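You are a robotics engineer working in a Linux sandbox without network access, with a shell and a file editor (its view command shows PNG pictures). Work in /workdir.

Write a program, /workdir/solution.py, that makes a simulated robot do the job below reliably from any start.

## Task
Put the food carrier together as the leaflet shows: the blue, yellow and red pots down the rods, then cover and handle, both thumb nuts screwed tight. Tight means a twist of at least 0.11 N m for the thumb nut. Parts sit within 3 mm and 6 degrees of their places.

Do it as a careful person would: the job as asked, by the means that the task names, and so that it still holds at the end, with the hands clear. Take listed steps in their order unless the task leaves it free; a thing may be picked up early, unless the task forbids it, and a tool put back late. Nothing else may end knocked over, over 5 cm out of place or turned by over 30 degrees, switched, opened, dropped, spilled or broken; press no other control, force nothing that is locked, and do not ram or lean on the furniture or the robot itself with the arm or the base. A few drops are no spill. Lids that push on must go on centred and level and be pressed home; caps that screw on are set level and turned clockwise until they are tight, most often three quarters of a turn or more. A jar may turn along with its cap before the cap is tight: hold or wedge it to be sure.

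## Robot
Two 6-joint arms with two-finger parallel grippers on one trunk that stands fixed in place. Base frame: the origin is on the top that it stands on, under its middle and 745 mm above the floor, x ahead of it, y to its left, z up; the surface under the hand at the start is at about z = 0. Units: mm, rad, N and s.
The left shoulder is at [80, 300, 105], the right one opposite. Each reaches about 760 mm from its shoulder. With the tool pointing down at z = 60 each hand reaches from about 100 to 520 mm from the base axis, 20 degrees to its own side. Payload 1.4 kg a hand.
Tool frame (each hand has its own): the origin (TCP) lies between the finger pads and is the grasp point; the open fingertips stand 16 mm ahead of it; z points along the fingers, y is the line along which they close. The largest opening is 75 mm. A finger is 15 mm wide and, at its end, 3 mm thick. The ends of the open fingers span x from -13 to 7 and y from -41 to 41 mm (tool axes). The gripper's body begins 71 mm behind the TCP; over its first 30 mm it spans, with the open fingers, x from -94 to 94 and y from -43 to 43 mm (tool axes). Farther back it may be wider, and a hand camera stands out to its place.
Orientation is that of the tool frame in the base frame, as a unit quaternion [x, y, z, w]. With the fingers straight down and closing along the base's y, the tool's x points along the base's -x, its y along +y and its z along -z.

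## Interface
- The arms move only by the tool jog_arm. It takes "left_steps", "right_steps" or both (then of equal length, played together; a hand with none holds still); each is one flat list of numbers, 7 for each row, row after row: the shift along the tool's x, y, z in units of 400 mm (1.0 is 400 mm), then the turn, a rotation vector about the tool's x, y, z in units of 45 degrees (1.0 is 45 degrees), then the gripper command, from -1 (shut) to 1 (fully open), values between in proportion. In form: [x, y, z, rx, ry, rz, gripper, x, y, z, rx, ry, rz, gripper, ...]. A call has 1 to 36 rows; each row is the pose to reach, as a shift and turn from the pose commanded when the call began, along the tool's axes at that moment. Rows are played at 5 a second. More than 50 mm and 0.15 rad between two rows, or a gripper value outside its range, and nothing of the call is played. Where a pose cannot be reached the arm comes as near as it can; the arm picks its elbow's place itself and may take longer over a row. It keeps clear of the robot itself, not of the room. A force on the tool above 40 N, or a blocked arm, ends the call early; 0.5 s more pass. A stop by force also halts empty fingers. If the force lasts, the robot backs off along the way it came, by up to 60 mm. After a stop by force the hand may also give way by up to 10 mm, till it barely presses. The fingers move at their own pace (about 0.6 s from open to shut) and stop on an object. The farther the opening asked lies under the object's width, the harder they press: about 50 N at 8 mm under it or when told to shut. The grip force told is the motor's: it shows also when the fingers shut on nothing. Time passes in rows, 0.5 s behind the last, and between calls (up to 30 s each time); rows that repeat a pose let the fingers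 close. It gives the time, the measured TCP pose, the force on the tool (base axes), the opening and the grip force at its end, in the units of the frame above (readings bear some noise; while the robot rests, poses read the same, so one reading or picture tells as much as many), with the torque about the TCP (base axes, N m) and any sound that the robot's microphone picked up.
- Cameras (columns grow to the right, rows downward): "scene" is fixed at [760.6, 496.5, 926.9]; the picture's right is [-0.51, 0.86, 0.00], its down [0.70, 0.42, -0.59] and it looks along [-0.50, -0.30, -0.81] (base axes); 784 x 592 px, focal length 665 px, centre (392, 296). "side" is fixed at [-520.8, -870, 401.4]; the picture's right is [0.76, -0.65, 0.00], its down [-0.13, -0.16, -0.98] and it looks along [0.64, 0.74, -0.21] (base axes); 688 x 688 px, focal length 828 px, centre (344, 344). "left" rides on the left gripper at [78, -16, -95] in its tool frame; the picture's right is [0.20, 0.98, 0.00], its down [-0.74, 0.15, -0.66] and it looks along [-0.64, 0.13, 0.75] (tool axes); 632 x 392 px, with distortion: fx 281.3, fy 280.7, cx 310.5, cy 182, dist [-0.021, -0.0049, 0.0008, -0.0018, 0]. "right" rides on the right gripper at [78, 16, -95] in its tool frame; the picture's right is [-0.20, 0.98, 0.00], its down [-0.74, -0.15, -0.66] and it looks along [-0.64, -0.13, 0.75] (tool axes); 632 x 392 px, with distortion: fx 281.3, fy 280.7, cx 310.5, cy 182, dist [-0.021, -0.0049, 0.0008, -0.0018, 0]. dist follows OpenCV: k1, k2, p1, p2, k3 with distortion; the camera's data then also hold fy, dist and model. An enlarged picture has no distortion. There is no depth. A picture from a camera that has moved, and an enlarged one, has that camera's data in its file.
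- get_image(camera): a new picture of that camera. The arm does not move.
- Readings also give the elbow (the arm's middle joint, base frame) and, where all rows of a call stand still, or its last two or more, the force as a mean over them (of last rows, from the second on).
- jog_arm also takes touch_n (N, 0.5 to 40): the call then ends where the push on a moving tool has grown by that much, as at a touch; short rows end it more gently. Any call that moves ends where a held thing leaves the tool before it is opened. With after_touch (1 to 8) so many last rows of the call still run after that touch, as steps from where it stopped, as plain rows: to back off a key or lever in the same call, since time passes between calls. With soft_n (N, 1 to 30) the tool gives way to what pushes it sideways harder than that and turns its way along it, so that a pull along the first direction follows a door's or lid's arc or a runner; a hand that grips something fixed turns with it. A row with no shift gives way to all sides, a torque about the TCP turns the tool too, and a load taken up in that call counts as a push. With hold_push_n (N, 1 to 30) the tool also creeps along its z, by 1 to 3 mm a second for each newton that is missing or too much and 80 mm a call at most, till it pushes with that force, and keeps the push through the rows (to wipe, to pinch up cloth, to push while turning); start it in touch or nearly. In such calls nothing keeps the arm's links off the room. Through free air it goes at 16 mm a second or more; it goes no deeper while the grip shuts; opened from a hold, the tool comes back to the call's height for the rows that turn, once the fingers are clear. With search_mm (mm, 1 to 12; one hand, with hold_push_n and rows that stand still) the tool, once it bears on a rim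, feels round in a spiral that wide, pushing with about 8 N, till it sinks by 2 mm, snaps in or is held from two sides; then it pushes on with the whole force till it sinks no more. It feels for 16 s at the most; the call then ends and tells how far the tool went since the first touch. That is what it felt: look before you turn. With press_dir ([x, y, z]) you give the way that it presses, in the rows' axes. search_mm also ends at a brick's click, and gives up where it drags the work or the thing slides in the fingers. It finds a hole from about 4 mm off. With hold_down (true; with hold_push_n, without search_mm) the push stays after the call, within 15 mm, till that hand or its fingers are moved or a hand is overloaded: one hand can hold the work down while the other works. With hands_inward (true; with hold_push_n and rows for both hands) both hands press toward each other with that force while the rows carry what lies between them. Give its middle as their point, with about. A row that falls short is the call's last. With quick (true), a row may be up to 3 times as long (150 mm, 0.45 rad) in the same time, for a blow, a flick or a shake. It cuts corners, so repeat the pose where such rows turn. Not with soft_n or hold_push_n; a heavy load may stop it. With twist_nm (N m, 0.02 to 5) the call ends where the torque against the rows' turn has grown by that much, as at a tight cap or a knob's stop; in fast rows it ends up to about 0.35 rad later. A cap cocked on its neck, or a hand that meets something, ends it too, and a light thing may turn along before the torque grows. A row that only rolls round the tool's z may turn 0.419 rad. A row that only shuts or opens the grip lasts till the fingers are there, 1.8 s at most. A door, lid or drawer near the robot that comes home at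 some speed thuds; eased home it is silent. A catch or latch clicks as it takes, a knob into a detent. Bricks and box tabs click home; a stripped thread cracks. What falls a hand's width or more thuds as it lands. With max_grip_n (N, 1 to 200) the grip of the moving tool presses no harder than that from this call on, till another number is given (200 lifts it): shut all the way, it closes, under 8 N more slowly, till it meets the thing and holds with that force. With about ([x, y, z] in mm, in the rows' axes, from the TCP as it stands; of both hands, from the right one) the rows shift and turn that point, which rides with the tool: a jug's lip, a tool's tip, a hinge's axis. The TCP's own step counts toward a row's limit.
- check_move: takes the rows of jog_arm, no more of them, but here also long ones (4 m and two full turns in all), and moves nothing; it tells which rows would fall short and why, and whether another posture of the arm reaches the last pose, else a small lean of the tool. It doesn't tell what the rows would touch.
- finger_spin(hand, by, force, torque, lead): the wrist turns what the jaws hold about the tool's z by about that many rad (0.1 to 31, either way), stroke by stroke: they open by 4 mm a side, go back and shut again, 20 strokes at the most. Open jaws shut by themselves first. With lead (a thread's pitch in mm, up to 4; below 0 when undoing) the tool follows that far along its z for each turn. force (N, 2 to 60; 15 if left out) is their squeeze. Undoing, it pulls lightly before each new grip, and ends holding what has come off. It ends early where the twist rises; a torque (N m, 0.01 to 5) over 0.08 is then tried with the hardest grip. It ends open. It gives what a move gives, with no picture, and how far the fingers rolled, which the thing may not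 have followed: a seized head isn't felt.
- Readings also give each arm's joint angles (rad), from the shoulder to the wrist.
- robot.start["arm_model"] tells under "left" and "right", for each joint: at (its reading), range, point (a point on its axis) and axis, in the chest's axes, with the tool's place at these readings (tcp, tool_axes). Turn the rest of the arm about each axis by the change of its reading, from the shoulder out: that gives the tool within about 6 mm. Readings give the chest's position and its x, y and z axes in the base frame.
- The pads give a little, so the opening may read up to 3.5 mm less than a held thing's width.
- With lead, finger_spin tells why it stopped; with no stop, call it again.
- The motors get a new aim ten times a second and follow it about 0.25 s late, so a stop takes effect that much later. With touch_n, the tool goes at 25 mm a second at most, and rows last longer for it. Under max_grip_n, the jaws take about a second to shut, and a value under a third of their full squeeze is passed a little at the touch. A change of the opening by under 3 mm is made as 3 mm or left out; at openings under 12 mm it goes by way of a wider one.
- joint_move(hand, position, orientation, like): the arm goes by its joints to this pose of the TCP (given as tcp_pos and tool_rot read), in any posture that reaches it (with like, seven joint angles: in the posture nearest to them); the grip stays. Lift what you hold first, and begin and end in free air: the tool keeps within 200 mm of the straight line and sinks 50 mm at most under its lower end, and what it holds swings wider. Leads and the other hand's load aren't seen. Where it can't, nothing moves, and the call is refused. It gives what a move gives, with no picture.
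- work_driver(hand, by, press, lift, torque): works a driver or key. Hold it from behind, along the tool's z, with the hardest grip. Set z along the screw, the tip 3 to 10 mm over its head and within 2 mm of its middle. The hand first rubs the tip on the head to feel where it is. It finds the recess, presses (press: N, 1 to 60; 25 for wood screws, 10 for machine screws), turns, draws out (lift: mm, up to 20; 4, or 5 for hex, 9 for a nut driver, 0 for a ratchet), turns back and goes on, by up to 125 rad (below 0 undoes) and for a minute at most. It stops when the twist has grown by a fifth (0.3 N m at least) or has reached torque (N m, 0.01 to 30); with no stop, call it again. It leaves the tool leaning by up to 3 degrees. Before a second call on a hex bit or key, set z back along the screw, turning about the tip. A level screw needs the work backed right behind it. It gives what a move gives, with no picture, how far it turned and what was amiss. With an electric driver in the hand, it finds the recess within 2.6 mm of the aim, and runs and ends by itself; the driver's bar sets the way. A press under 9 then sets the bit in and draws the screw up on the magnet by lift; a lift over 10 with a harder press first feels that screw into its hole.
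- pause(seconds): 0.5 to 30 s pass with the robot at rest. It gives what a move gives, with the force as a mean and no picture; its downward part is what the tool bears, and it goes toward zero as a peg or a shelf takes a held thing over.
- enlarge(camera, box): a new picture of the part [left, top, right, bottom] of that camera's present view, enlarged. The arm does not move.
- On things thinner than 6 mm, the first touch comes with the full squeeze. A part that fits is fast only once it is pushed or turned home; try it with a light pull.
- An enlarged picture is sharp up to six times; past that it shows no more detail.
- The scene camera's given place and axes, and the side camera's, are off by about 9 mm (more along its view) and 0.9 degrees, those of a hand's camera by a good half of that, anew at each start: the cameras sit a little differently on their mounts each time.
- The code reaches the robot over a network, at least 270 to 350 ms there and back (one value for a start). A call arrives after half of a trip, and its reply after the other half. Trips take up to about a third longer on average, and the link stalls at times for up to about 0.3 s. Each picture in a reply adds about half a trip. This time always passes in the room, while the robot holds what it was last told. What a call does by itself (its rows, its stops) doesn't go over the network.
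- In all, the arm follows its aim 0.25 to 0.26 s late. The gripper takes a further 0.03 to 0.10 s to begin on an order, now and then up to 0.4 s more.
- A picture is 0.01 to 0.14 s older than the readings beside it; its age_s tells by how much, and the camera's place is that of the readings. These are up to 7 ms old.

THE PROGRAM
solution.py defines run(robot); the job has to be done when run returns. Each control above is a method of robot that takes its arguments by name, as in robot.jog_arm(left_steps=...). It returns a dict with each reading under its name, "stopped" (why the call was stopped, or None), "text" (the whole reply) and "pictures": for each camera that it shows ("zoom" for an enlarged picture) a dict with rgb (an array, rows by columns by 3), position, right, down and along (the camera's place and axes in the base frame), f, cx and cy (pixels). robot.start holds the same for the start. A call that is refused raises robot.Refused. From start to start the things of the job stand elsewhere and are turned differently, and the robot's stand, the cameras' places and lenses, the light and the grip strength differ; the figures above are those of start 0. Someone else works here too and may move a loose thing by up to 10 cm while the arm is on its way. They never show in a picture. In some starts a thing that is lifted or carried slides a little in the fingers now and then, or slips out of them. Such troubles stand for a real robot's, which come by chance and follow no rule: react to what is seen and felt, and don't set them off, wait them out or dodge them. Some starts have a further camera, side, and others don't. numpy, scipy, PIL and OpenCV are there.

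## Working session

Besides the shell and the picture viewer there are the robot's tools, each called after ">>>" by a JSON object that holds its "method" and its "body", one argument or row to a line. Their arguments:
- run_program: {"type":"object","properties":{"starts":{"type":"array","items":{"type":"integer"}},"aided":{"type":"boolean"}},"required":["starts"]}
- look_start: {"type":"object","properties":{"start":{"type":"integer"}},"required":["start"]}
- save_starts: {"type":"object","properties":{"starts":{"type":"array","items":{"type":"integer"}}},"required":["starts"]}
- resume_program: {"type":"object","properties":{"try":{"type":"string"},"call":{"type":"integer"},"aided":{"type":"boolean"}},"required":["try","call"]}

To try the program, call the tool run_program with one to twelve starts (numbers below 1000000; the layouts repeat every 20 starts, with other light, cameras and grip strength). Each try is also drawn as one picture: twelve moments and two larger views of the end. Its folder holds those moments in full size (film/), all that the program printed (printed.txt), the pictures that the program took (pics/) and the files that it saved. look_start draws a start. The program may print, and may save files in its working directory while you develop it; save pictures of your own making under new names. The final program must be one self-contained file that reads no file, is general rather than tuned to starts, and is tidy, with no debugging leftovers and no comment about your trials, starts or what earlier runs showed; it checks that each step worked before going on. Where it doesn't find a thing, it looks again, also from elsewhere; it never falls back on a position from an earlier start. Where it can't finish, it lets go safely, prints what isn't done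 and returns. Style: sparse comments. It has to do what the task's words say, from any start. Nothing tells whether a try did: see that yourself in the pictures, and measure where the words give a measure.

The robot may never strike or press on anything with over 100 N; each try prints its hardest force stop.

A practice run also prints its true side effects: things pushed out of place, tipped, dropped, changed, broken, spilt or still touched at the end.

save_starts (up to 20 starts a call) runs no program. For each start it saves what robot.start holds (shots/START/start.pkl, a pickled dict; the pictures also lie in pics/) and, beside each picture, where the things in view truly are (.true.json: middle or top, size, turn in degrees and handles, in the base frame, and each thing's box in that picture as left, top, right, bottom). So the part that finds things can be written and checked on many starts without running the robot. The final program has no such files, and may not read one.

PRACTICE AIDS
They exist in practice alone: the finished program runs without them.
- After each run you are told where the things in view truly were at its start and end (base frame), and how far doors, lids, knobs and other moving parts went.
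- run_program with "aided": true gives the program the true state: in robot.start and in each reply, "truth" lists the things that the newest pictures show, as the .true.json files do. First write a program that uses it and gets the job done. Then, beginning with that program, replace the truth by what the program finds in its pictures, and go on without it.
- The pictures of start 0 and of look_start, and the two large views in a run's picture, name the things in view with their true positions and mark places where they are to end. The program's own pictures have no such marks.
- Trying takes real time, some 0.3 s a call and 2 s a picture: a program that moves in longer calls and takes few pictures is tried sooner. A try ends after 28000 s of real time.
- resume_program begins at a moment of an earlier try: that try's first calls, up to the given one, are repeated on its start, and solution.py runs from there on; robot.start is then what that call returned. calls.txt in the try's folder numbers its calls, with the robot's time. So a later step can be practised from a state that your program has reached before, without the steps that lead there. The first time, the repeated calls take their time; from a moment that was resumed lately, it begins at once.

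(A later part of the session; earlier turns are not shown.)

View /workdir/tmp/scenes0.png

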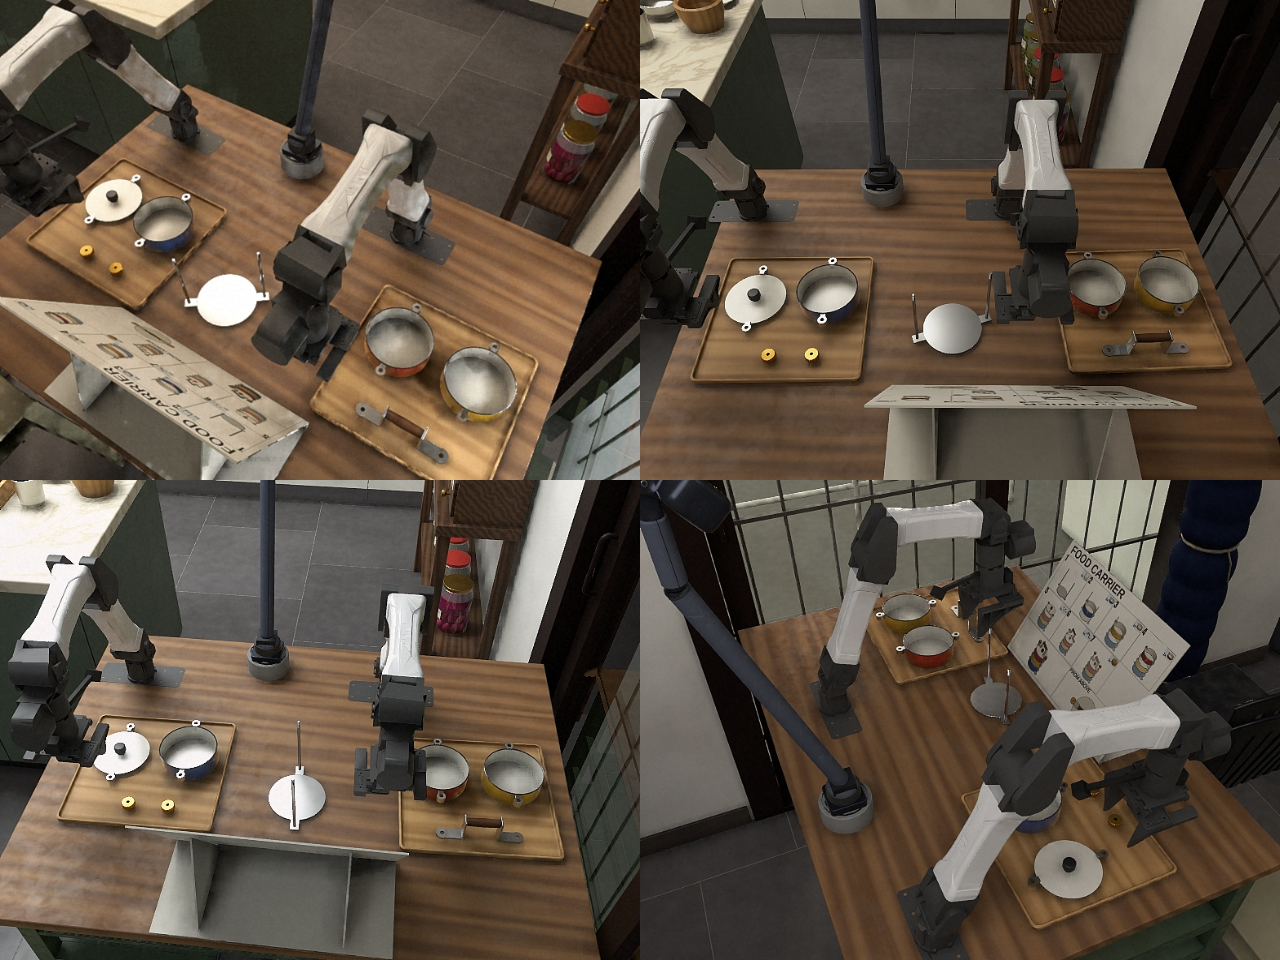

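View /workdir/tmp/scenes4.png

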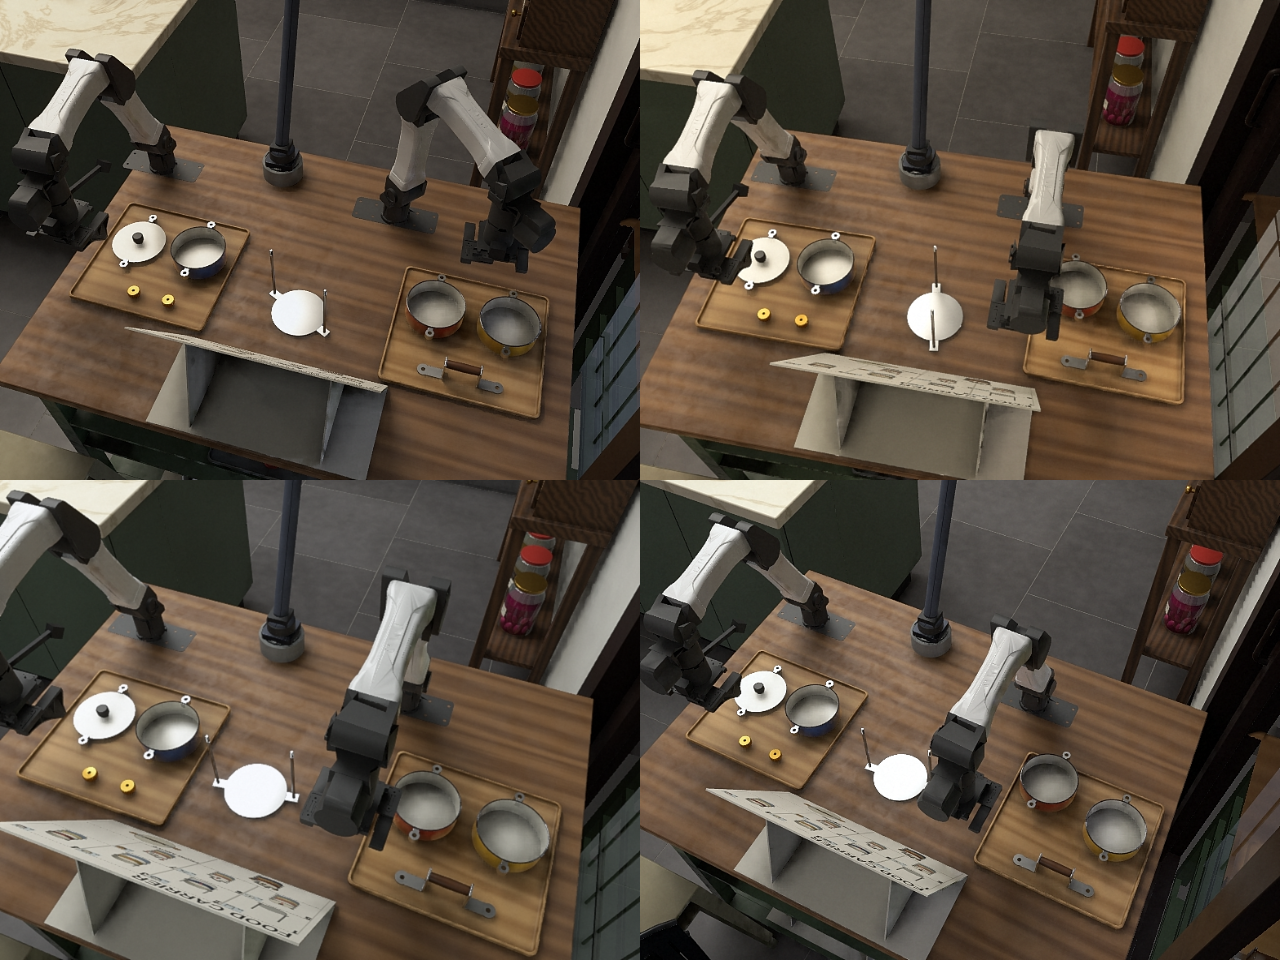

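View /workdir/tmp/scenes12.png

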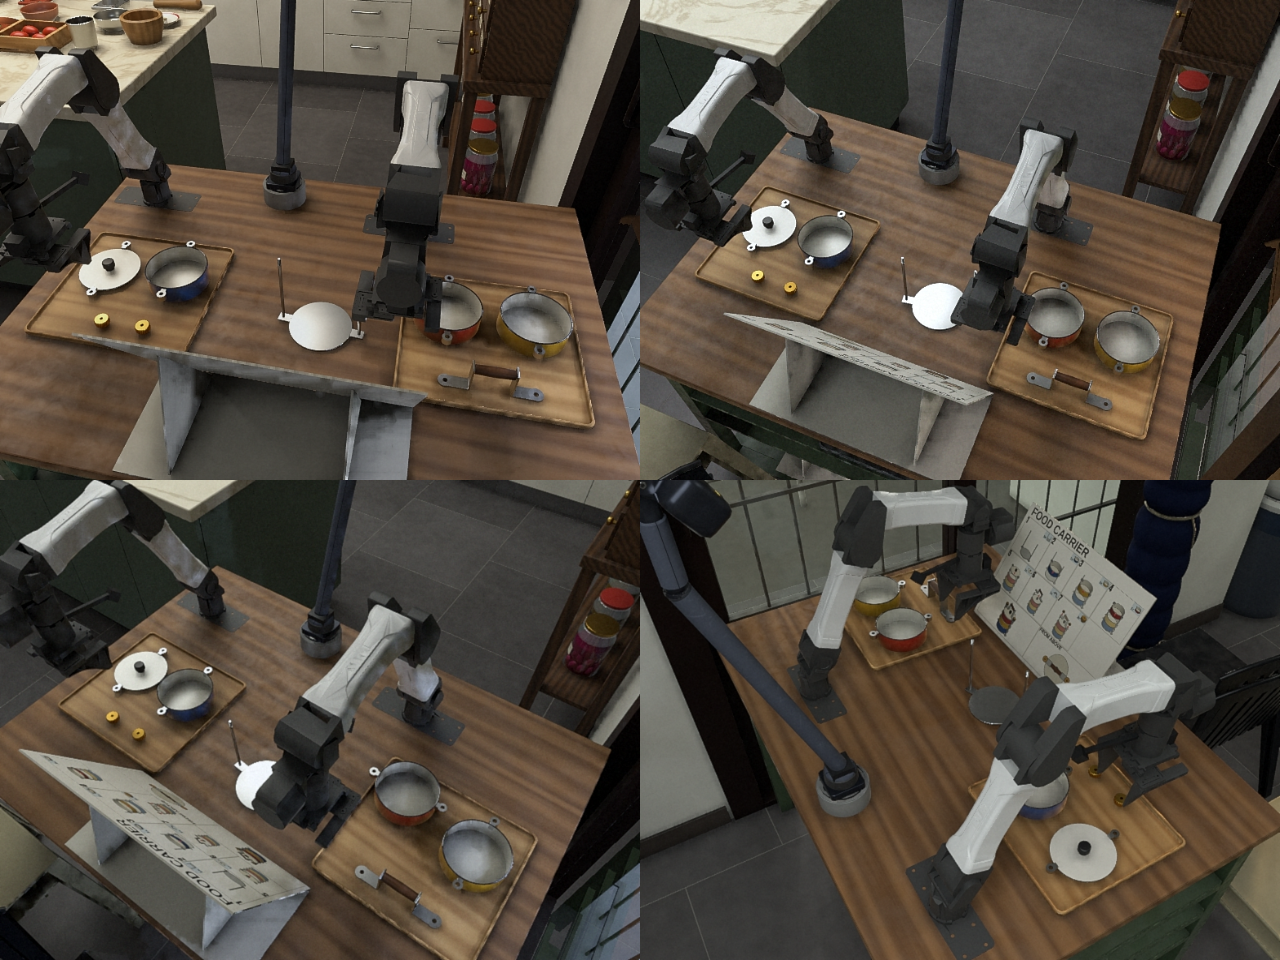

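```bash
cd /workdir; cat > solution.py <<'E'
import numpy as np, json
def run(robot):
    tr = robot.start.get("truth")
    print(json.dumps(tr))
    p = robot.start["pictures"]["scene"]
    def box(c, half, cam="scene"):
        p = robot.start["pictures"][cam]
        d = np.array(c) - p["position"]
        z = d @ p["along"]
        u = p["cx"] + p["f"] * (d @ p["right"]) / z
        v = p["cy"] + p["f"] * (d @ p["down"]) / z
        h = half * p["f"] / z
        return [int(u-h), int(v-h), int(u+h), int(v+h)]
    things = tr["things"] if isinstance(tr, dict) else tr
    r = robot.jog_arm(left_steps=sum([[0, 0.1*k, -0.06*k, 0,0,0,1] for k in range(1,7)], []), right_steps=sum([[0, -0.08*k, -0.06*k, 0,0,0,1] for k in range(1,7)], []))
    print(r["text"]); print(r.keys()); print({k: list(v.keys()) for k,v in r["pictures"].items()})
    for t in things:
        if t["name"] in ("carrier frame", "blue enamel pot", "enamel cover", "carrying handle", "thumb nut", "red enamel pot", "food carrier leaflet"):
            for cam in ("scene", "side"):
                try:
                    r = robot.enlarge(camera=cam, box=box(t["centre"], max(t["size"])*0.58, cam))
                    z = r["pictures"]["zoom"]
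                    print(t["name"], cam, {k:(v if k!="rgb" else v.shape) for k,v in z.items()}, r["time_s"] if "time_s" in r else None)
                except Exception as e:
                    print(t["name"], cam, e)
    print(r["text"])
E
```

```text
(no output)
```

>>> {"method": "run_program", "body": {
  "starts": [3],
  "aided": true
}}

```text
start 3: the program ran to its end; ended at 10 s after 17 calls; force stops 0; side effects: none; picture: runs/002_start3/film.png
truly, at the start (base frame, mm): carrier frame middle [400.0, 175.0, 76.0], turned 80.0 degrees; blue enamel pot middle [320.0, -133.0, 27.0], turned 0.0 degrees; yellow enamel pot middle [320.0, 537.0, 27.0], turned 0.0 degrees; red enamel pot middle [320.0, 387.0, 27.0], turned 0.0 degrees; enamel cover middle [320.0, -283.0, 20.0], turned 0.0 degrees; carrying handle middle [455.0, 462.0, 32.0], turned -90.0 degrees; thumb nut middle [452.0, -148.0, 13.0], turned -90.0 degrees; thumb nut middle [452.0, -228.0, 13.0], turned -90.0 degrees; cover tray middle [355.0, -208.0, 6.0], turned -90.0 degrees; pot tray middle [355.0, 462.0, 6.0], turned -90.0 degrees; grooved pillar middle [296.0, -313.0, -110.0], turned -90.0 degrees; food carrier leaflet middle [605.0, 127.0, 133.0], turned -90.0 degrees; grooved pillar middle [232.0, -313.0, -110.0], turned -90.0 degrees; linen tray middle [505.0, -203.0, -157.0], turned -90.0 degrees; grooved pillar middle [168.0, -313.0, -110.0], turned -90.0 degrees; pane tray middle [200.0, -203.0, -149.0], turned -90.0 degrees
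truly, at the end (base frame, mm): carrier frame middle [400.0, 175.0, 76.0], turned 80.0 degrees; blue enamel pot middle [320.0, -133.0, 27.0], turned 0.0 degrees; yellow enamel pot middle [320.0, 537.0, 27.0], turned 0.0 degrees; red enamel pot middle [320.0, 387.0, 27.0], turned 0.0 degrees; enamel cover middle [320.0, -283.0, 20.0], turned 0.0 degrees; carrying handle middle [455.0, 462.0, 32.0], turned -90.0 degrees; thumb nut middle [452.0, -148.0, 13.0], turned -90.0 degrees; thumb nut middle [452.0, -228.0, 13.0], turned -90.0 degrees; cover tray middle [355.0, -208.0, 6.0], turned -90.0 degrees; pot tray middle [355.0, 462.0, 6.0], turned -90.0 degrees; food carrier leaflet middle [605.0, 127.0, 133.0], turned -90.0 degrees; grooved pillar middle [296.0, -313.0, -110.0], turned -90.0 degrees; grooved pillar middle [232.0, -313.0, -110.0], turned -90.0 degrees; grooved pillar middle [168.0, -313.0, -110.0], turned -90.0 degrees; linen tray middle [505.0, -203.0, -157.0], turned -90.0 degrees; pane tray middle [200.0, -203.0, -149.0], turned -90.0 degrees
n': array([-0.2006, -0.3569, -0.9124]), 'along': array([ 0.447 ,  0.7953, -0.4094]), 'f': 5374.0, 'cx': -432.1, 'cy': -443.5, 'age_s': 0.02, 'rgb': (688, 688, 3)} None
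carrying handle scene {'position': array([-115.2, -794.1, 1004. ]), 'right': array([ 0.9137, -0.4063,  0.    ]), 'down': array([-0.2835, -0.6376, -0.7163]), 'along': array([ 0.291 ,  0.6545, -0.6978]), 'f': 5067.9, 'cx': 364.0, 'cy': 1109.2, 'age_s': 0.022, 'rgb': (592, 784, 3)} None
carrying handle side {'position': array([ -468.7, -1257.1,   808.1]), 'right': array([ 0.8717, -0.49  ,  0.    ]), 'down': array([-0.2006, -0.3569, -0.9124]), 'along': array([ 0.447 ,  0.7953, -0.4094]), 'f': 7389.2, 'cx': 476.9, 'cy': 664.5, 'age_s': 0.033, 'rgb': (688, 688, 3)} None
thumb nut scene {'position': array([-115.2, -794.1, 1004. ]), 'right': array([ 0.9137, -0.4063,  0.    ]), 'down': array([-0.2835, -0.6376, -0.7163]), 'along': array([ 0.291 ,  0.6545, -0.6978]), 'f': 13012.1, 'cx': -2200.0, 'cy': -1088.0, 'age_s': 0.035, 'rgb': (592, 784, 3)} None
thumb nut side {'position': array([ -468.7, -1257.1,   808.1]), 'right': array([ 0.8717, -0.49  ,  0.    ]), 'down': array([-0.2006, -0.3569, -0.9124]), 'along': array([ 0.447 ,  0.7953, -0.4094]), 'f': 15122.1, 'cx': -2072.0, 'cy': -1000.0, 'age_s': 0.047, 'rgb': (688, 688, 3)} None
thumb nut scene {'position': array([-115.2, -794.1, 1004. ]), 'right': array([ 0.9137, -0.4063,  0.    ]), 'down': array([-0.2835, -0.6376, -0.7163]), 'along': array([ 0.291 ,  0.6545, -0.6978]), 'f': 13012.1, 'cx': -2664.0, 'cy': -1688.0, 'age_s': 0.025, 'rgb': (592, 784, 3)} None
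thumb nut side {'position': array([ -468.7, -1257.1,   808.1]), 'right': array([ 0.8717, -0.49  ,  0.    ]), 'down': array([-0.2006, -0.3569, -0.9124]), 'along': array([ 0.447 ,  0.7953, -0.4094]), 'f': 15122.1, 'cx': -2552.0, 'cy': -1336.0, 'age_s': 0.023, 'rgb': (688, 688, 3)} None
food carrier leaflet scene {'position': array([-115.2, -794.1, 1004. ]), 'right': array([ 0.9137, -0.4063,  0.    ]), 'down': array([-0.2835, -0.6376, -0.7163]), 'along': array([ 0.291 ,  0.6545, -0.6978]), 'f': 1725.6, 'cx': 47.2, 'cy': 500.8, 'age_s': 0.035, 'rgb': (592, 784, 3)} None
food carrier leaflet side {'position': array([ -468.7, -1257.1,   808.1]), 'right': array([ 0.8717, -0.49  ,  0.    ]), 'down': array([-0.2006, -0.3569, -0.9124]), 'along': array([ 0.447 ,  0.7953, -0.4094]), 'f': 2622.0, 'cx': -19.4, 'cy': 477.2, 'age_s': 0.023, 'rgb': (688, 688, 3)} None
2.77 times; it has an f, cx and cy of its own
```

```bash
cd /workdir; ls runs/* runs/*/pics; head -c 5000 runs/002_start3/printed.txt; cat runs/002_start3/calls.txt | cut -c1-200
```

```text
runs/002_start3:
calls.txt
film
film.png
pics
printed.txt
solution.py

runs/002_start3/pics:
000_left.json
000_left.png
000_right.json
000_right.png
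000_scene.json
000_scene.png
000_side.json
000_side.png
002_zoom.json
002_zoom.png
003_zoom.json
003_zoom.png
004_zoom.json
004_zoom.png
005_zoom.json
005_zoom.png
006_zoom.json
006_zoom.png
007_zoom.json
007_zoom.png
008_zoom.json
008_zoom.png
009_zoom.json
009_zoom.png
010_zoom.json
010_zoom.png
012_zoom.json
012_zoom.png
013_zoom.json
013_zoom.png
014_zoom.json
014_zoom.png
015_zoom.json
015_zoom.png
016_zoom.json
016_zoom.png
017_zoom.json
017_zoom.png
018_zoom.json
018_zoom.png
[{"name": "carrier frame", "centre": [400.0, 175.0, 76.0], "size": [162.0, 116.0, 153.0], "yaw": 80.0, "tilt": 0, "foot_top_z": [0.0, 153.0]}, {"name": "blue enamel pot", "centre": [320.0, -133.0, 27.0], "size": [161.0, 121.0, 43.0], "yaw": 0.0, "tilt": 0, "foot_top_z": [5.0, 48.0]}, {"name": "yellow enamel pot", "centre": [320.0, 537.0, 27.0], "size": [161.0, 121.0, 43.0], "yaw": 0.0, "tilt": 0, "foot_top_z": [5.0, 48.0]}, {"name": "red enamel pot", "centre": [320.0, 387.0, 27.0], "size": [161.0, 121.0, 43.0], "yaw": 0.0, "tilt": 0, "foot_top_z": [5.0, 48.0]}, {"name": "enamel cover", "centre": [320.0, -283.0, 20.0], "size": [161.0, 120.0, 29.0], "yaw": 0.0, "tilt": 0, "foot_top_z": [5.0, 34.0]}, {"name": "carrying handle", "centre": [455.0, 462.0, 32.0], "size": [168.0, 24.0, 54.0], "yaw": -90.0, "tilt": 0, "foot_top_z": [5.0, 59.0]}, {"name": "thumb nut", "centre": [452.0, -148.0, 13.0], "size": [26.0, 26.0, 16.0], "yaw": -90.0, "tilt": 0, "foot_top_z": [5.0, 21.0]}, {"name": "thumb nut", "centre": [452.0, -228.0, 13.0], "size": [26.0, 26.0, 16.0], "yaw": -90.0, "tilt": 0, "foot_top_z": [5.0, 21.0]}, {"name": "cover tray", "centre": [355.0, -208.0, 6.0], "size": [310.0, 290.0, 12.0], "yaw": -90.0, "tilt": 0, "foot_top_z": [0.0, 12.0]}, {"name": "pot tray", "centre": [355.0, 462.0, 6.0], "size":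 [310.0, 290.0, 12.0], "yaw": -90.0, "tilt": 0, "foot_top_z": [0.0, 12.0]}, {"name": "grooved pillar", "centre": [296.0, -313.0, -110.0], "size": [16.0, 16.0, 95.0], "yaw": -90.0, "tilt": 0, "foot_top_z": [-158.0, -63.0]}, {"name": "food carrier leaflet", "centre": [605.0, 127.0, 133.0], "size": [420.0, 193.0, 265.0], "yaw": -90.0, "tilt": 0, "foot_top_z": [0.0, 265.0]}, {"name": "grooved pillar", "centre": [232.0, -313.0, -110.0], "size": [16.0, 16.0, 95.0], "yaw": -90.0, "tilt": 0, "foot_top_z": [-158.0, -63.0]}, {"name": "linen tray", "centre": [505.0, -203.0, -157.0], "size": [250.0, 290.0, 12.0], "yaw": -90.0, "tilt": 0, "foot_top_z": [-163.0, -151.0]}, {"name": "grooved pillar", "centre": [168.0, -313.0, -110.0], "size": [16.0, 16.0, 95.0], "yaw": -90.0, "tilt": 0, "foot_top_z": [-158.0, -63.0]}, {"name": "pane tray", "centre": [200.0, -203.0, -149.0], "size": [310.0, 290.0, 27.0], "yaw": -90.0, "tilt": 0, "foot_top_z": [-163.0, -136.0]}]
time_s: 0.9
left_tcp_pos: [392.4, 306.5, 144.9]
left_tool_rot: [-0.002, 1.0, -0.005, -0.016]
left_wrist_force: [-3.2, -0.8, -1.5]
left_torque: [-0.01, -0.03, -0.01]
left_finger_gap: 74.9
left_grasp_force: 0.2
left_joint angles: [-0.023, 0.45, 0.0, 1.197, 1.525, 1.56, -0.017]
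left_elbow: [195.0, 303.0, 343.2]
left hand out of reach, approached as far as the arm can: row 1 (row 1: joint 4 at its end (1 is at the shoulder); short by 33.0 mm and 0.0 rad)
right_tcp_pos: [398.6, -326.7, 147.6]
right_tool_rot: [0.001, 1.0, 0.001, -0.003]
right_wrist_force: [-5.0, 1.0, -1.8]
right_torque: [-0.03, -0.06, -0.05]
right_finger_gap: 74.9
right_grasp_force: 0.1
right_joint angles: [-0.07, 0.459, 0.0, 1.168, 1.52, 1.569, -0.068]
right_elbow: [197.0, -309.9, 342.1]
left joints allow a turn about the tool's z of: [2.094, -2.094]
right joints allow a turn about the tool's z of: [2.094, -2.094]
chest position: [-0.1, 0.2, 105.2]
chest axes: [[1.0, 0.0, 0.0], [0.0, 1.0, 0.0], [0.0, 0.0, 1.0]]
dict_keys(['stopped', 'text', 'time_s', 'left_tcp_pos', 'left_tool_rot', 'left_wrist_force', 'left_torque', 'left_finger_gap', 'left_grasp_force', 'left_joint angles', 'left_elbow', 'left hand out of reach, approached as far as the arm can', 'right_tcp_pos', 'right_tool_rot', 'right_wrist_force', 'right_torque', 'right_finger_gap', 'right_grasp_force', 'right_joint angles', 'right_elbow', "left joints allow a turn about the tool's z of", "right joints allow a turn about the tool's z of", 'chest position', 'chest axes', 'truth', 'pictures'])
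{}
carrier frame scene {'position': array([-115.2, -794.1, 1004. ]), 'right': array([ 0.9137, -0.4063,  0.    ]), 'down': array([-0.2835, -0.6376, -0.7163]), 'along': array([ 0.291 ,  0.6545, -0.6978]), 'f': 4499.5, 'cx': 151.3, 'cy': 608.6, 'age_s': 0.049, 'rgb': (592, 784, 3)} None
carrier frame side {'position': array([ -468.7, -1257.1,   808.1]), 'right': array([ 0.8717, -0.49  ,  0.    ]), 'down': array([-0.2006, -0.3569, -0.9124]), 'along': array([ 0.447 ,  0.7953, -0.4094]), 'f': 6703.6, 'cx': 141.9, 'cy': 411.4, 'age_s': 0.027, 'rgb': (688, 688, 3)} None
blue enamel pot scene {'position': array([-115.2, -794.1, 1004. ]), 'right': array([ 0.9137, -0.4063,  0.    ]), 'down': array([-0.2835, -0.6376, -0.7163]), 'along': array([ 0.291 ,  0.6545, -0.6978]), 'f': 3946.3, 'cx': -15.6, 'cy': -194.1, 'age_s': 0.029, 'rgb': (592, 784, 3)} None
blue enamel pot side {'position': array([ -468.7, -1257.1,   808.1]), 'right': array([ 0.8717, -0.49  ,  0.    ]), 'down': array([-0.2006, -0.3569, -0.9124]), 'along': array([ 0.447 ,  0.7953, -0.4094]), 'f': 5805.8, 'cx': -159.7, 'cy': -221.1, 'age_s': 0.05, 'rgb': (688, 688, 3)} None
red enamel pot scene {'position': array([-115.21 0.9 s jog_arm
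2 1.3 s enlarge
3 1.8 s enlarge
4 2.3 s enlarge
5 2.9 s enlarge
6 3.4 s enlarge
7 3.9 s enlarge
8 4.4 s enlarge
9 5.0 s enlarge
10 5.5 s enlarge
11 6.0 s enlarge
12 6.5 s enlarge
13 7.1 s enlarge
14 7.6 s enlarge
15 8.1 s enlarge
16 8.7 s enlarge
17 9.2 s enlarge
```

```bash
cd /workdir; cat > tmp/mont.py <<'E'
import sys, cv2, numpy as np
out=sys.argv[1]; cols=int(sys.argv[2]); w=int(sys.argv[3]); fs=sys.argv[4:]
ims=[cv2.imread(f) for f in fs]
ims=[cv2.resize(i,(w,int(round(i.shape[0]*w/i.shape[1]))),interpolation=cv2.INTER_AREA) for i in ims]
h=max(i.shape[0] for i in ims)
o=[]
for i,f in zip(ims,fs):
    i=cv2.copyMakeBorder(i,0,h-i.shape[0],0,0,cv2.BORDER_CONSTANT)
    cv2.putText(i,f.split('/')[-1][:-4],(4,14),0,0.45,(0,255,0),1); o.append(i)
while len(o)%cols: o.append(np.zeros_like(o[0]))
cv2.imwrite(out,np.vstack([np.hstack(o[k:k+cols]) for k in range(0,len(o),cols)]))
E
p=runs/002_start3/pics; python3 tmp/mont.py tmp/a.png 3 600 $p/002_zoom.png $p/003_zoom.png $p/006_zoom.png $p/007_zoom.png $p/008_zoom.png $p/009_zoom.png  $p/010_zoom.png $p/012_zoom.png $p/013_zoom.png
```

```text
(no output)
```

View /workdir/tmp/a.png

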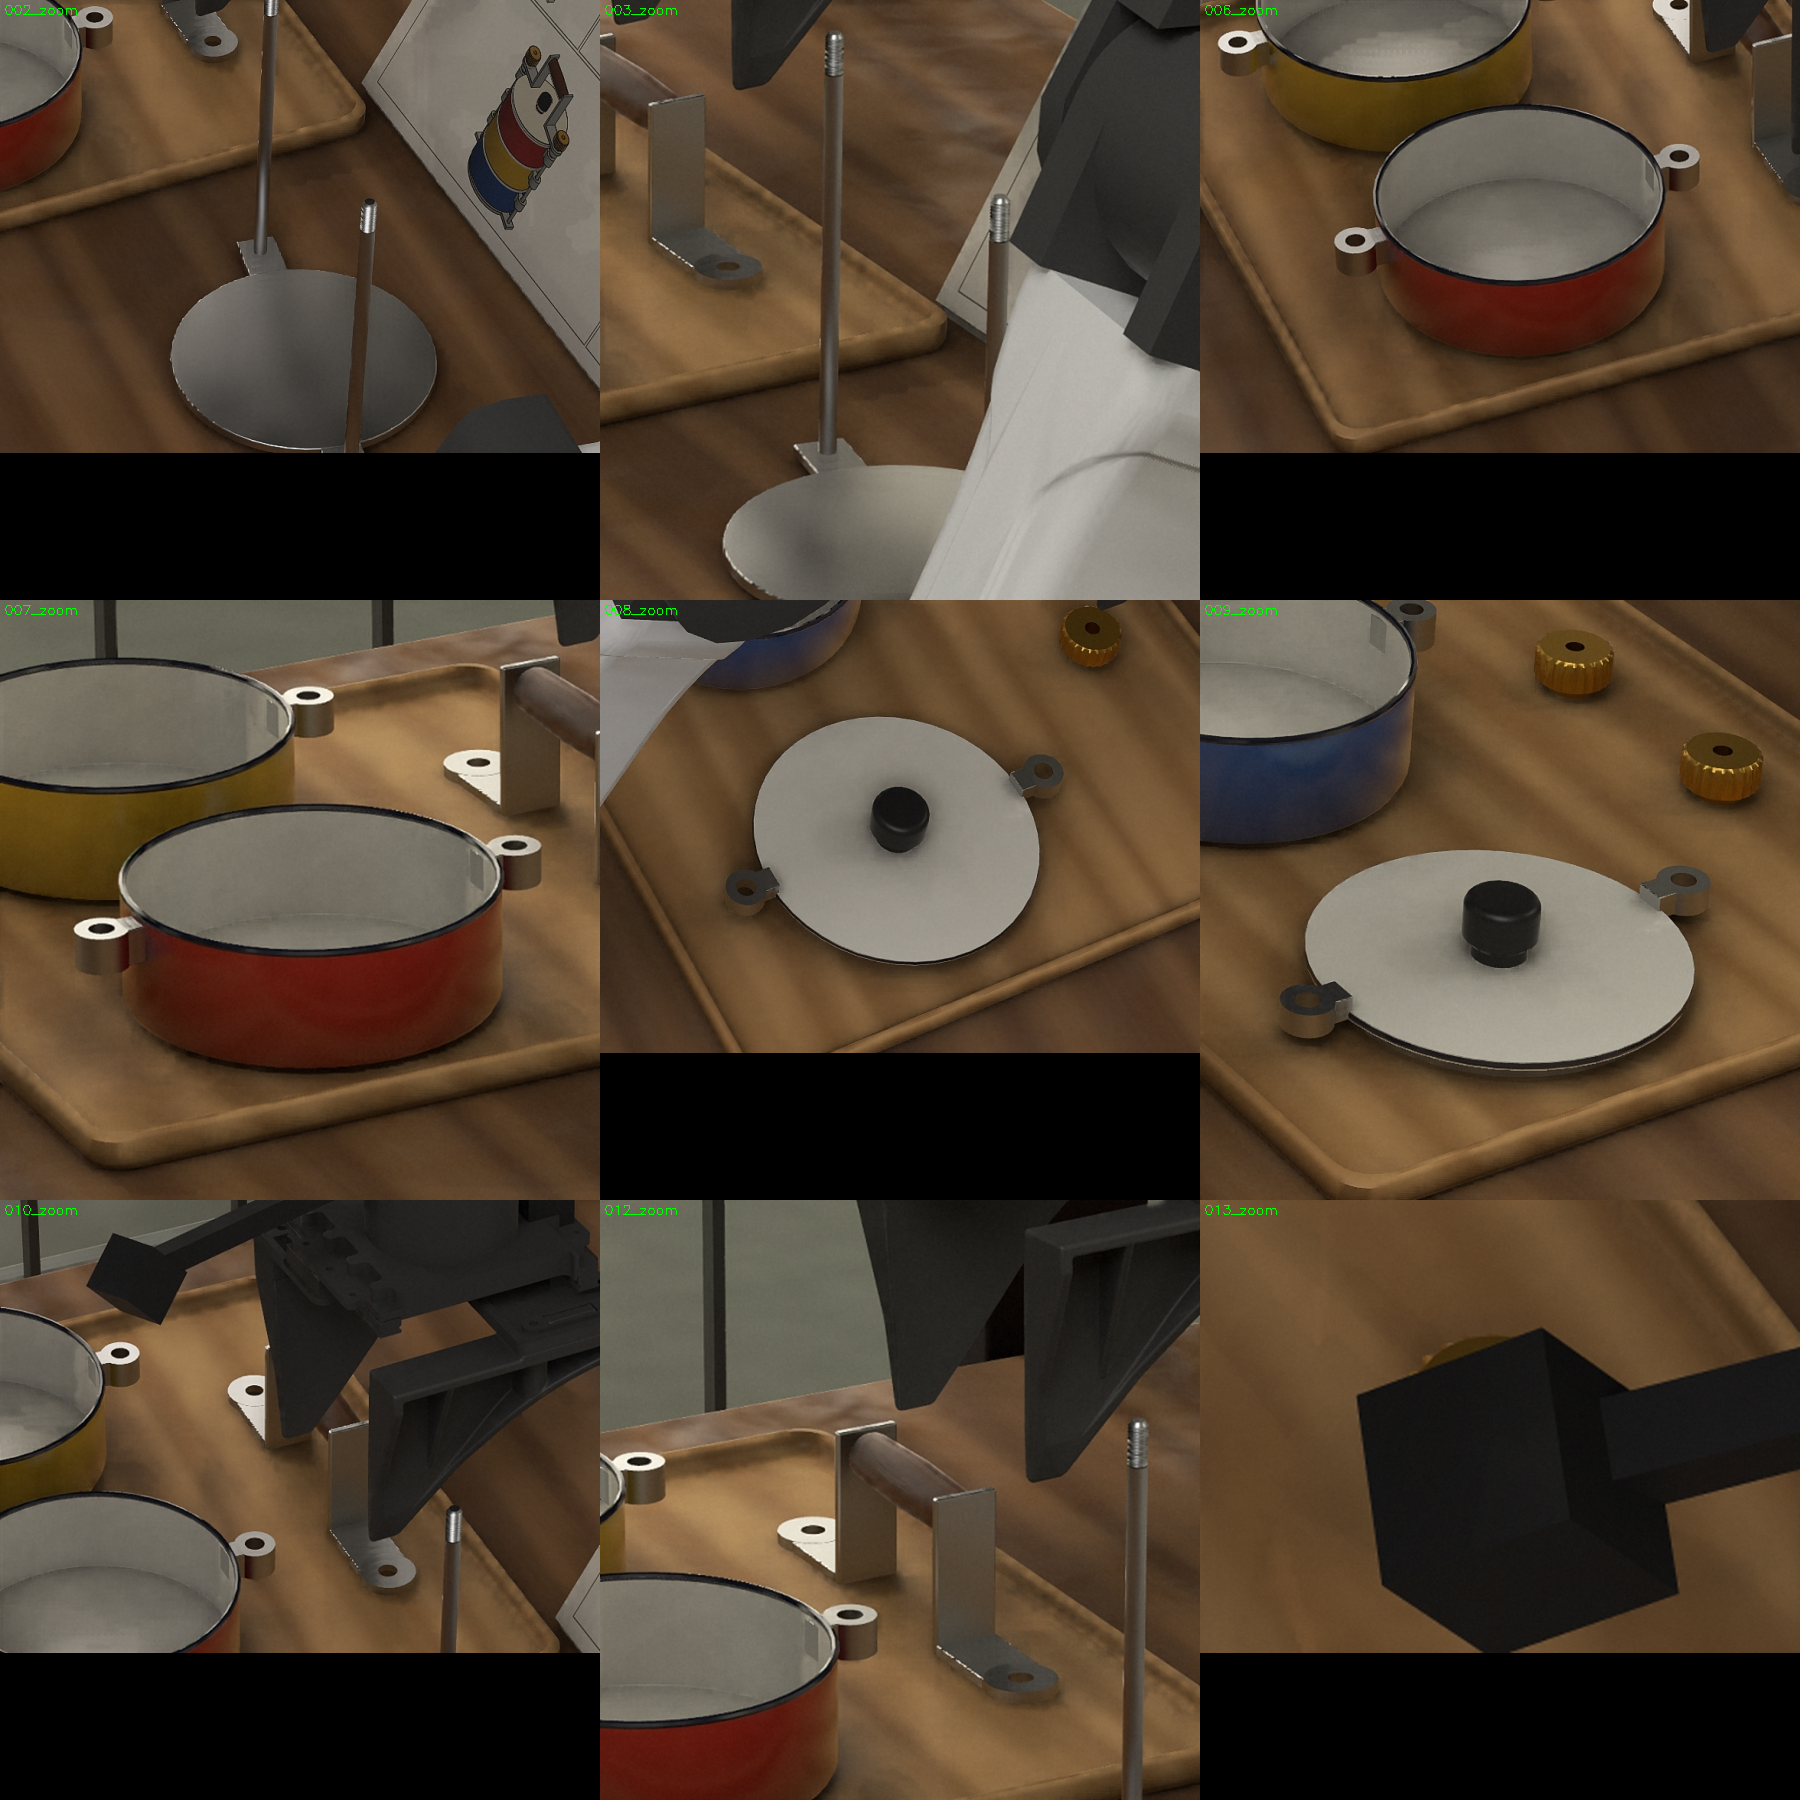

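View /workdir/runs/002_start3/pics/017_zoom.png

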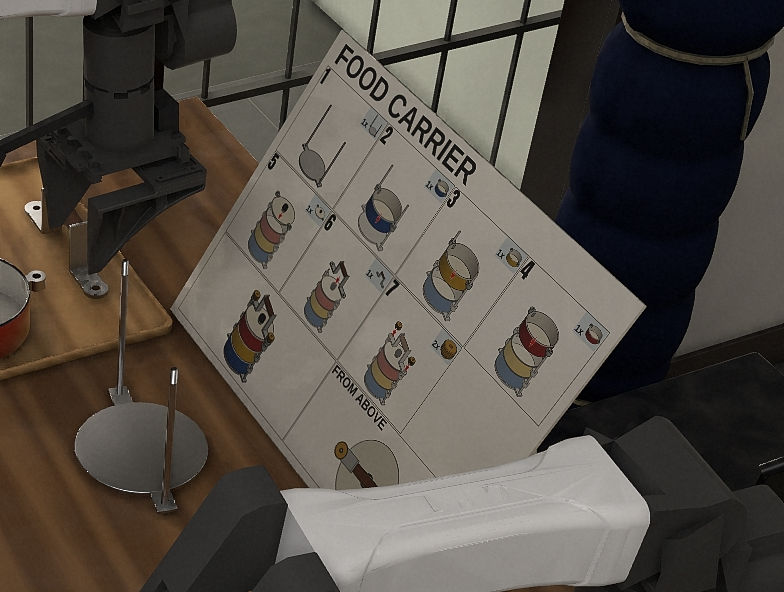

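```bash
cd /workdir; mkdir -p src; cat > tmp/fitkin.py <<'E'
import pickle, numpy as np
from scipy.spatial.transform import Rotation as Rot
from scipy.optimize import least_squares
def Rx(a): return Rot.from_rotvec([a,0,0]).as_matrix()
def Ry(a): return Rot.from_rotvec([0,a,0]).as_matrix()
def Rz(a): return Rot.from_rotvec([0,0,a]).as_matrix()
def fk(q,s,P):
    q1,q2,_,q3,q4,q5,q6=q
    R=Rz(-s*q1); p=np.array([60,300*s,105.])+R@[20,0,0]
    R=R@Ry(q2); p=p+R@[0,0,264]
    R=R@Ry(q3); p=p+R@[-60,0,245]
    R=R@Ry(q4); p=p+R@[0,0,P[0]]
    R=R@Rx(-s*(q5-np.pi/2))@Rz(-s*q6); p=p+R@[P[1],P[3],P[2]]
    return p,R
for s in range(0,20,3):
    d=pickle.load(open(f'shots/{s}/start.pkl','rb'))
    for h,sg in(('left',1),('right',-1)):
        m=d['arm_model'][h]
        p,R=fk(m['at'],sg,[74.1,44.1,166.2,0])
        pts=np.array(m['point']); ax=np.array(m['axis']); T=np.array(m['tool_axes']).T
        print(s,h,np.round(p-np.array(m['tcp'])-[0,0,105],2),np.round(Rot.from_matrix(R.T@T).as_rotvec(),4), np.round(T.T@(np.array(m['tcp'])-pts[5]),1), np.round(T.T@(pts[5]-pts[4]),1), np.round(p-d[h+'_tcp_pos'],1))
E
python3 tmp/fitkin.py
```

```text
0 left [-0.11  0.02 -0.03] [0.     0.     0.0001] [ 83.5   0.4 166.2] [-39.4   0.4  74.1] [-0.2  0.2 -0. ]
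0 right [-0.16 -0.03 -0.01] [-0.0001 -0.     -0.    ] [ 83.5  -0.4 166.3] [-39.5  -0.7  74. ] [-0.2 -0.   0.1]
3 left [-0.05 -0.   -0.04] [-0.0001 -0.      0.0001] [ 83.5   0.4 166.3] [-39.5   0.4  74. ] [-0.1 -0.1 -0. ]
3 right [-0.08 -0.03 -0.05] [ 0.     -0.0001 -0.0001] [ 83.5  -0.4 166.3] [-39.5   0.2  74. ] [-0.2 -0.2 -0.1]
6 left [-0.04  0.   -0.05] [-0.      0.0001  0.0001] [ 83.6   0.5 166.3] [-39.6   0.3  74. ] [-0.1  0.1 -0. ]
6 right [-0.05 -0.02 -0.08] [ 0.0001 -0.0001  0.    ] [ 83.6  -0.4 166.3] [-39.5  -0.4  74. ] [ 0.1  0.1 -0.1]
9 left [-0.05  0.09 -0.01] [0.0001 0.0001 0.    ] [ 83.5   0.4 166.4] [-39.5   0.2  74. ] [-0.1  0.1 -0. ]
9 right [-0.14 -0.04 -0.03] [-0.      0.0001 -0.0001] [ 83.4  -0.5 166.3] [-39.5  -0.5  74. ] [-0.2 -0.  -0. ]
12 left [-0.08  0.04  0.  ] [ 0.0001  0.     -0.    ] [ 83.5   0.4 166.3] [-39.4  -1.   74.1] [-0.1  0.2 -0.2]
12 right [-0.11  0.02 -0.06] [ 0.     -0.0001 -0.0001] [ 83.5  -0.5 166.3] [-39.5  -0.5  74.1] [-0.1  0.  -0.1]
15 left [-0.11  0.06 -0.03] [-0.      0.0001  0.0001] [ 83.5   0.4 166.3] [-39.5   0.1  74. ] [-0.1  0.1 -0. ]
15 right [-0.07 -0.05 -0.1 ] [-0.     -0.0001 -0.0001] [ 83.6   0.3 166.2] [-39.5  -1.2  74. ] [-0.1  0.  -0. ]
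18 left [-0.05  0.02  0.03] [ 0.      0.0001 -0.0001] [ 83.6   0.4 166.4] [-39.5   0.3  74. ] [-0.3 -0.2  0.1]
18 right [-0.1  -0.06  0.01] [ 0.0001 -0.0001  0.    ] [ 83.5  -0.3 166.3] [-39.5  -0.6  74. ] [-0.2 -0.2  0.1]
```

```bash
cd /workdir; cat > src/a_base.py <<'E'
import math

import cv2
import numpy as np
from scipy import ndimage
from scipy.optimize import least_squares
from scipy.spatial.transform import Rotation

UP = np.array([0.0, 0.0, 1.0])
SIDE = {"left": 1, "right": -1}
OTHER = {"left": "right", "right": "left"}
JOINT_LOW = np.array([-2.583, -1.535, 0.035, -1.535, -1.535, -2.059])
JOINT_HIGH = np.array([2.583, 2.059, 3.054, 1.535, 1.535, 2.059])


# ---------------------------------------------------------------- geometry

def turn(v):
    return cv2.Rodrigues(np.asarray(v, float))[0]


def rotvec(R):
    return Rotation.from_matrix(R).as_rotvec()


def rx(a):
    c, s = math.cos(a), math.sin(a)
    return np.array([[1, 0, 0], [0, c, -s], [0, s, c]])


def ry(a):
    c, s = math.cos(a), math.sin(a)
    return np.array([[c, 0, s], [0, 1, 0], [-s, 0, c]])


def rz(a):
    c, s = math.cos(a), math.sin(a)
    return np.array([[c, -s, 0], [s, c, 0], [0, 0, 1]])


def pose(p=(0, 0, 0), R=None):
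    T = np.eye(4)
    T[:3, 3] = p
    if R is not None:
        T[:3, :3] = R
    return T


def inv(T):
    return pose(-T[:3, :3].T @ T[:3, 3], T[:3, :3].T)


def at(T, p):
    return np.asarray(p, float) @ T[:3, :3].T + T[:3, 3]


def shifted(T, d):
    return pose(T[:3, 3] + d, T[:3, :3])


def turned(T, v, about):
    R = turn(v)
    return pose(about + R @ (T[:3, 3] - about), R @ T[:3, :3])


def blend(A, B, t):
    R = A[:3, :3] @ turn(t * rotvec(A[:3, :3].T @ B[:3, :3]))
    return pose(A[:3, 3] + t * (B[:3, 3] - A[:3, 3]), R)


def gap(A, B):
    return norm(A[:3, 3] - B[:3, 3]), norm(rotvec(A[:3, :3].T @ B[:3, :3]))


def norm(v):
    return float(np.linalg.norm(v))


def unit(v):
    return np.asarray(v, float) / norm(v)


def wrap(a, period=2 * math.pi):
    return (a + period / 2) % period - period / 2


def yaw_of(T):
    return math.atan2(T[1, 0], T[0, 0])


def tilt_of(T):
    return math.acos(min(1.0, T[2, 2]))


# -------------------------------------------------------------- kinematics
# Joints: base yaw, shoulder, elbow, wrist pitch, wrist yaw, roll; the same signs for both arms.

def links(hand, q):
    frames = [pose([60, 300 * SIDE[hand], 105], rz(q[0]))]
    for offset, R in (([20, 0, 0], ry(q[1])), ([0, 0, 264], ry(q[2])), ([-60, 0, 245], ry(q[3])),
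                      ([0, 0, 74.1], rx(q[4])), ([0, 0, 0], rz(q[5])), ([44, 0, 166.25], None)):
        frames.append(frames[-1] @ pose(offset, R))
    return frames


def forward(hand, q):
    return links(hand, q)[-1]


def inverse(hand, T):
    """Joint angles for a tool pose, regardless of their limits; None beyond the arm's length."""
    w = at(T, [-44, 0, -166.25]) - [60, 300 * SIDE[hand], 105]
    q0 = math.atan2(w[1], w[0])
    M = rz(-q0) @ T[:3, :3]
    q4 = -math.asin(max(-1.0, min(1.0, M[1, 2])))
    pitch = math.atan2(M[0, 2], M[2, 2]) % (2 * math.pi)
    q5 = math.atan2(M[1, 0], M[1, 1])
    r = math.hypot(w[0], w[1]) - 20 - 74.1 * math.sin(pitch)
    h = w[2] - 74.1 * math.cos(pitch)
    fore = math.hypot(60, 245)
    c = (r * r + h * h - 264 ** 2 - fore ** 2) / (2 * 264 * fore)
    if abs(c) > 1:
        return None
    bend = math.acos(c)
    q1 = math.atan2(r, h) - math.atan2(fore * math.sin(bend), 264 + fore * c)
    q2 = bend + math.atan2(60, 245)
    return np.array([q0, q1, q2, wrap(pitch - q1 - q2), q4, q5])


def slack(q):
    """How far a posture is from the nearest joint limit or from a stretched elbow."""
    if q is None:
        return -1.0
    return float(min((q - JOINT_LOW).min(), (JOINT_HIGH - q).min(), q[2] - 0.55))
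E
cat > tmp/reach.py <<'E'
exec(open('src/a_base.py').read())
D=np.diag([-1.,1,-1])
q=np.array([.1,.4,1.3,1.2,.3,.5]); print(inverse('left',forward('left',q)))
for h,(x,y) in [('left',(389,76)),('left',(390,165)),('left',(390,235)),('left',(320,120)),('left',(460,120)),('left',(390,0)),('right',(389,76)),('right',(390,165)),('right',(390,0)),('right',(390,235))]:
    az=math.atan2(y-300*SIDE[h],x-60)
    out=[]
    for z in (150,165,180,200,220):
        for roll in (0,1.57):
            for t in range(0,90):
                R=rz(az)@ry(-math.radians(t))@D@rz(roll)
                if slack(inverse(h,pose([x,y,z],R)))>0.05: break
            out.append(t)
    print(h,x,y,round(math.hypot(x-60,y-300*SIDE[h])),out)
for roll in (0,1.0,1.57,2.0):
  print('roll',roll,[ (r,max([z for z in range(0,250) if slack(inverse('left',pose([60+r,300,z],D@rz(roll))))>0.02] or [0])) for r in range(200,560,40)])
E
python3 tmp/reach.py
```

```text
[0.1 0.4 1.3 1.2 0.3 0.5]
left 389 76 398 [8, 3, 10, 6, 13, 8, 16, 12, 20, 15]
left 390 165 357 [4, 0, 6, 3, 9, 6, 13, 9, 17, 13]
left 390 235 336 [2, 0, 5, 2, 8, 5, 12, 9, 16, 12]
left 320 120 316 [0, 0, 3, 1, 6, 4, 11, 8, 15, 12]
left 460 120 439 [13, 7, 15, 9, 18, 12, 21, 15, 24, 18]
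left 390 0 446 [14, 8, 16, 10, 19, 12, 22, 15, 25, 18]
right 389 76 500 [24, 14, 27, 16, 29, 19, 32, 22, 35, 25]
right 390 165 570 [39, 29, 41, 31, 43, 33, 45, 35, 48, 38]
right 390 0 446 [14, 8, 16, 10, 19, 12, 22, 15, 25, 18]
right 390 235 629 [51, 41, 53, 43, 54, 45, 57, 47, 59, 50]
roll 0 [(200, 173), (240, 174), (280, 168), (320, 156), (360, 137), (400, 107), (440, 62), (480, 0), (520, 0)]
roll 1.0 [(200, 171), (240, 174), (280, 172), (320, 163), (360, 147), (400, 122), (440, 86), (480, 19), (520, 0)]
roll 1.57 [(200, 167), (240, 173), (280, 174), (320, 169), (360, 157), (400, 138), (440, 109), (480, 65), (520, 0)]
roll 2.0 [(200, 161), (240, 171), (280, 174), (320, 172), (360, 163), (400, 148), (440, 124), (480, 88), (520, 25)]
```

```bash
cd /workdir; cat > tmp/probe_base.py <<'E'
import pickle
DOWN = np.diag([-1.0, 1.0, -1.0])
def aim(az, pitch, roll=0.0):
    return rz(az) @ ry(-pitch) @ DOWN @ rz(roll)
class P:
    def __init__(s, robot):
        s.r = robot; s.last = robot.start; s.log = []
        s.cmd = {h: s.meas(h) for h in SIDE}; s.grip = {h: 1.0 for h in SIDE}
    def meas(s, h):
        return pose(s.last[h+"_tcp_pos"], Rotation.from_quat(s.last[h+"_tool_rot"]).as_matrix())
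    def rows(s, h, Ts, g=None):
        out = []
        if g is not None: s.grip[h] = g
        for T in Ts:
            D = inv(s.cmd[h]) @ T
            out += list(D[:3,3]/400) + list(rotvec(D[:3,:3])/(math.pi/4)) + [s.grip[h]]
        return [float(x) for x in out]
    def play(s, h, Ts, g=None, **kw):
        for k in range(0, len(Ts), 36):
            c = Ts[k:k+36]
            r = s.r.jog_arm(**{h+"_steps": s.rows(h, c, g)}, **kw)
            s.cmd[h] = c[-1]; s.last = r
            if r["stopped"] or "reach" in r["text"]: print("!!", r["text"])
        return r
    def go(s, h, T, step=30, astep=0.12, g=None, hold=0, **kw):
        d, a = gap(s.cmd[h], T)
        n = max(1, math.ceil(max(d/step, a/astep)))
        return s.play(h, [blend(s.cmd[h], T, (k+1)/n) for k in range(n)] + [T]*hold, g, **kw)
    def err(s, h):
        m = s.meas(h); c = s.cmd[h]
        return np.round(m[:3,3]-c[:3,3],1), np.round(np.degrees(rotvec(m[:3,:3]@c[:3,:3].T)),2)
    def q(s, h):
        return inverse(h, s.meas(h))
    def qerr(s, h):
        return np.round(np.degrees(s.q(h) - inverse(h, s.cmd[h])),2)
    def shot(s, cam, tag, box=None):
        r = s.r.get_image(camera=cam) if box is None else s.r.enlarge(camera=cam, box=[int(b) for b in box])
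        pic = list(r["pictures"].values())[0]
        s.log.append(dict(tag=tag, cam=cam, pic=pic, meas={h: s.meas(h) for h in SIDE}, cmd=dict(s.cmd), gap={h: s.last[h+"_finger_gap"] for h in SIDE}, truth=r.get("truth")))
        return pic
    def save(s):
        pickle.dump(s.log, open("log.pkl", "wb"))
def things(robot):
    return {t["name"]+("2" if t["name"]=="thumb nut" and t["centre"][1]<min(u["centre"][1] for u in robot.start["truth"] if u["name"]=="thumb nut")+1 else ""): t for t in robot.start["truth"]}
def boxof(p, c, half):
    d = np.array(c) - p["position"]; z = d @ p["along"]
    u = p["cx"] + p["f"] * (d @ p["right"]) / z; v = p["cy"] + p["f"] * (d @ p["down"]) / z
    h = half * p["f"] / z; a = p["rgb"].shape[1]/p["rgb"].shape[0]
    return [u-h*a, v-h, u+h*a, v+h]
E
cat > tmp/p1.py <<'E'
def run(robot):
    b = P(robot); th = things(robot)
    h = "left"
    T = pose([330, 250, 200], aim(-0.3, math.radians(20)))
    r = b.go(h, T); print(r["text"]); print("err", b.err(h), b.qerr(h))
    for k in range(3):
        r = robot.pause(seconds=1); b.last = r; print("pause", b.err(h), b.qerr(h), r["left_wrist_force"])
    for ax in range(3):
        for d in [1]*8 + [-1]*16 + [1]*8:
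            T = shifted(T, np.eye(3)[ax]*d*1.0)
            r = b.go(h, T)
            print(ax, d, r["time_s"], np.round(b.meas(h)[:3,3],1), *b.err(h), b.qerr(h), r["left_wrist_force"])
    for k in range(6):
        T2 = shifted(T, np.random.RandomState(k).randn(3)*25)
        b.go(h, T2); print("away", *b.err(h), b.qerr(h)); r = b.go(h, T); print("back", *b.err(h), b.qerr(h), r["left_wrist_force"])
E
cat src/a_base.py tmp/probe_base.py tmp/p1.py > solution.py
```

```text
(no output)
```

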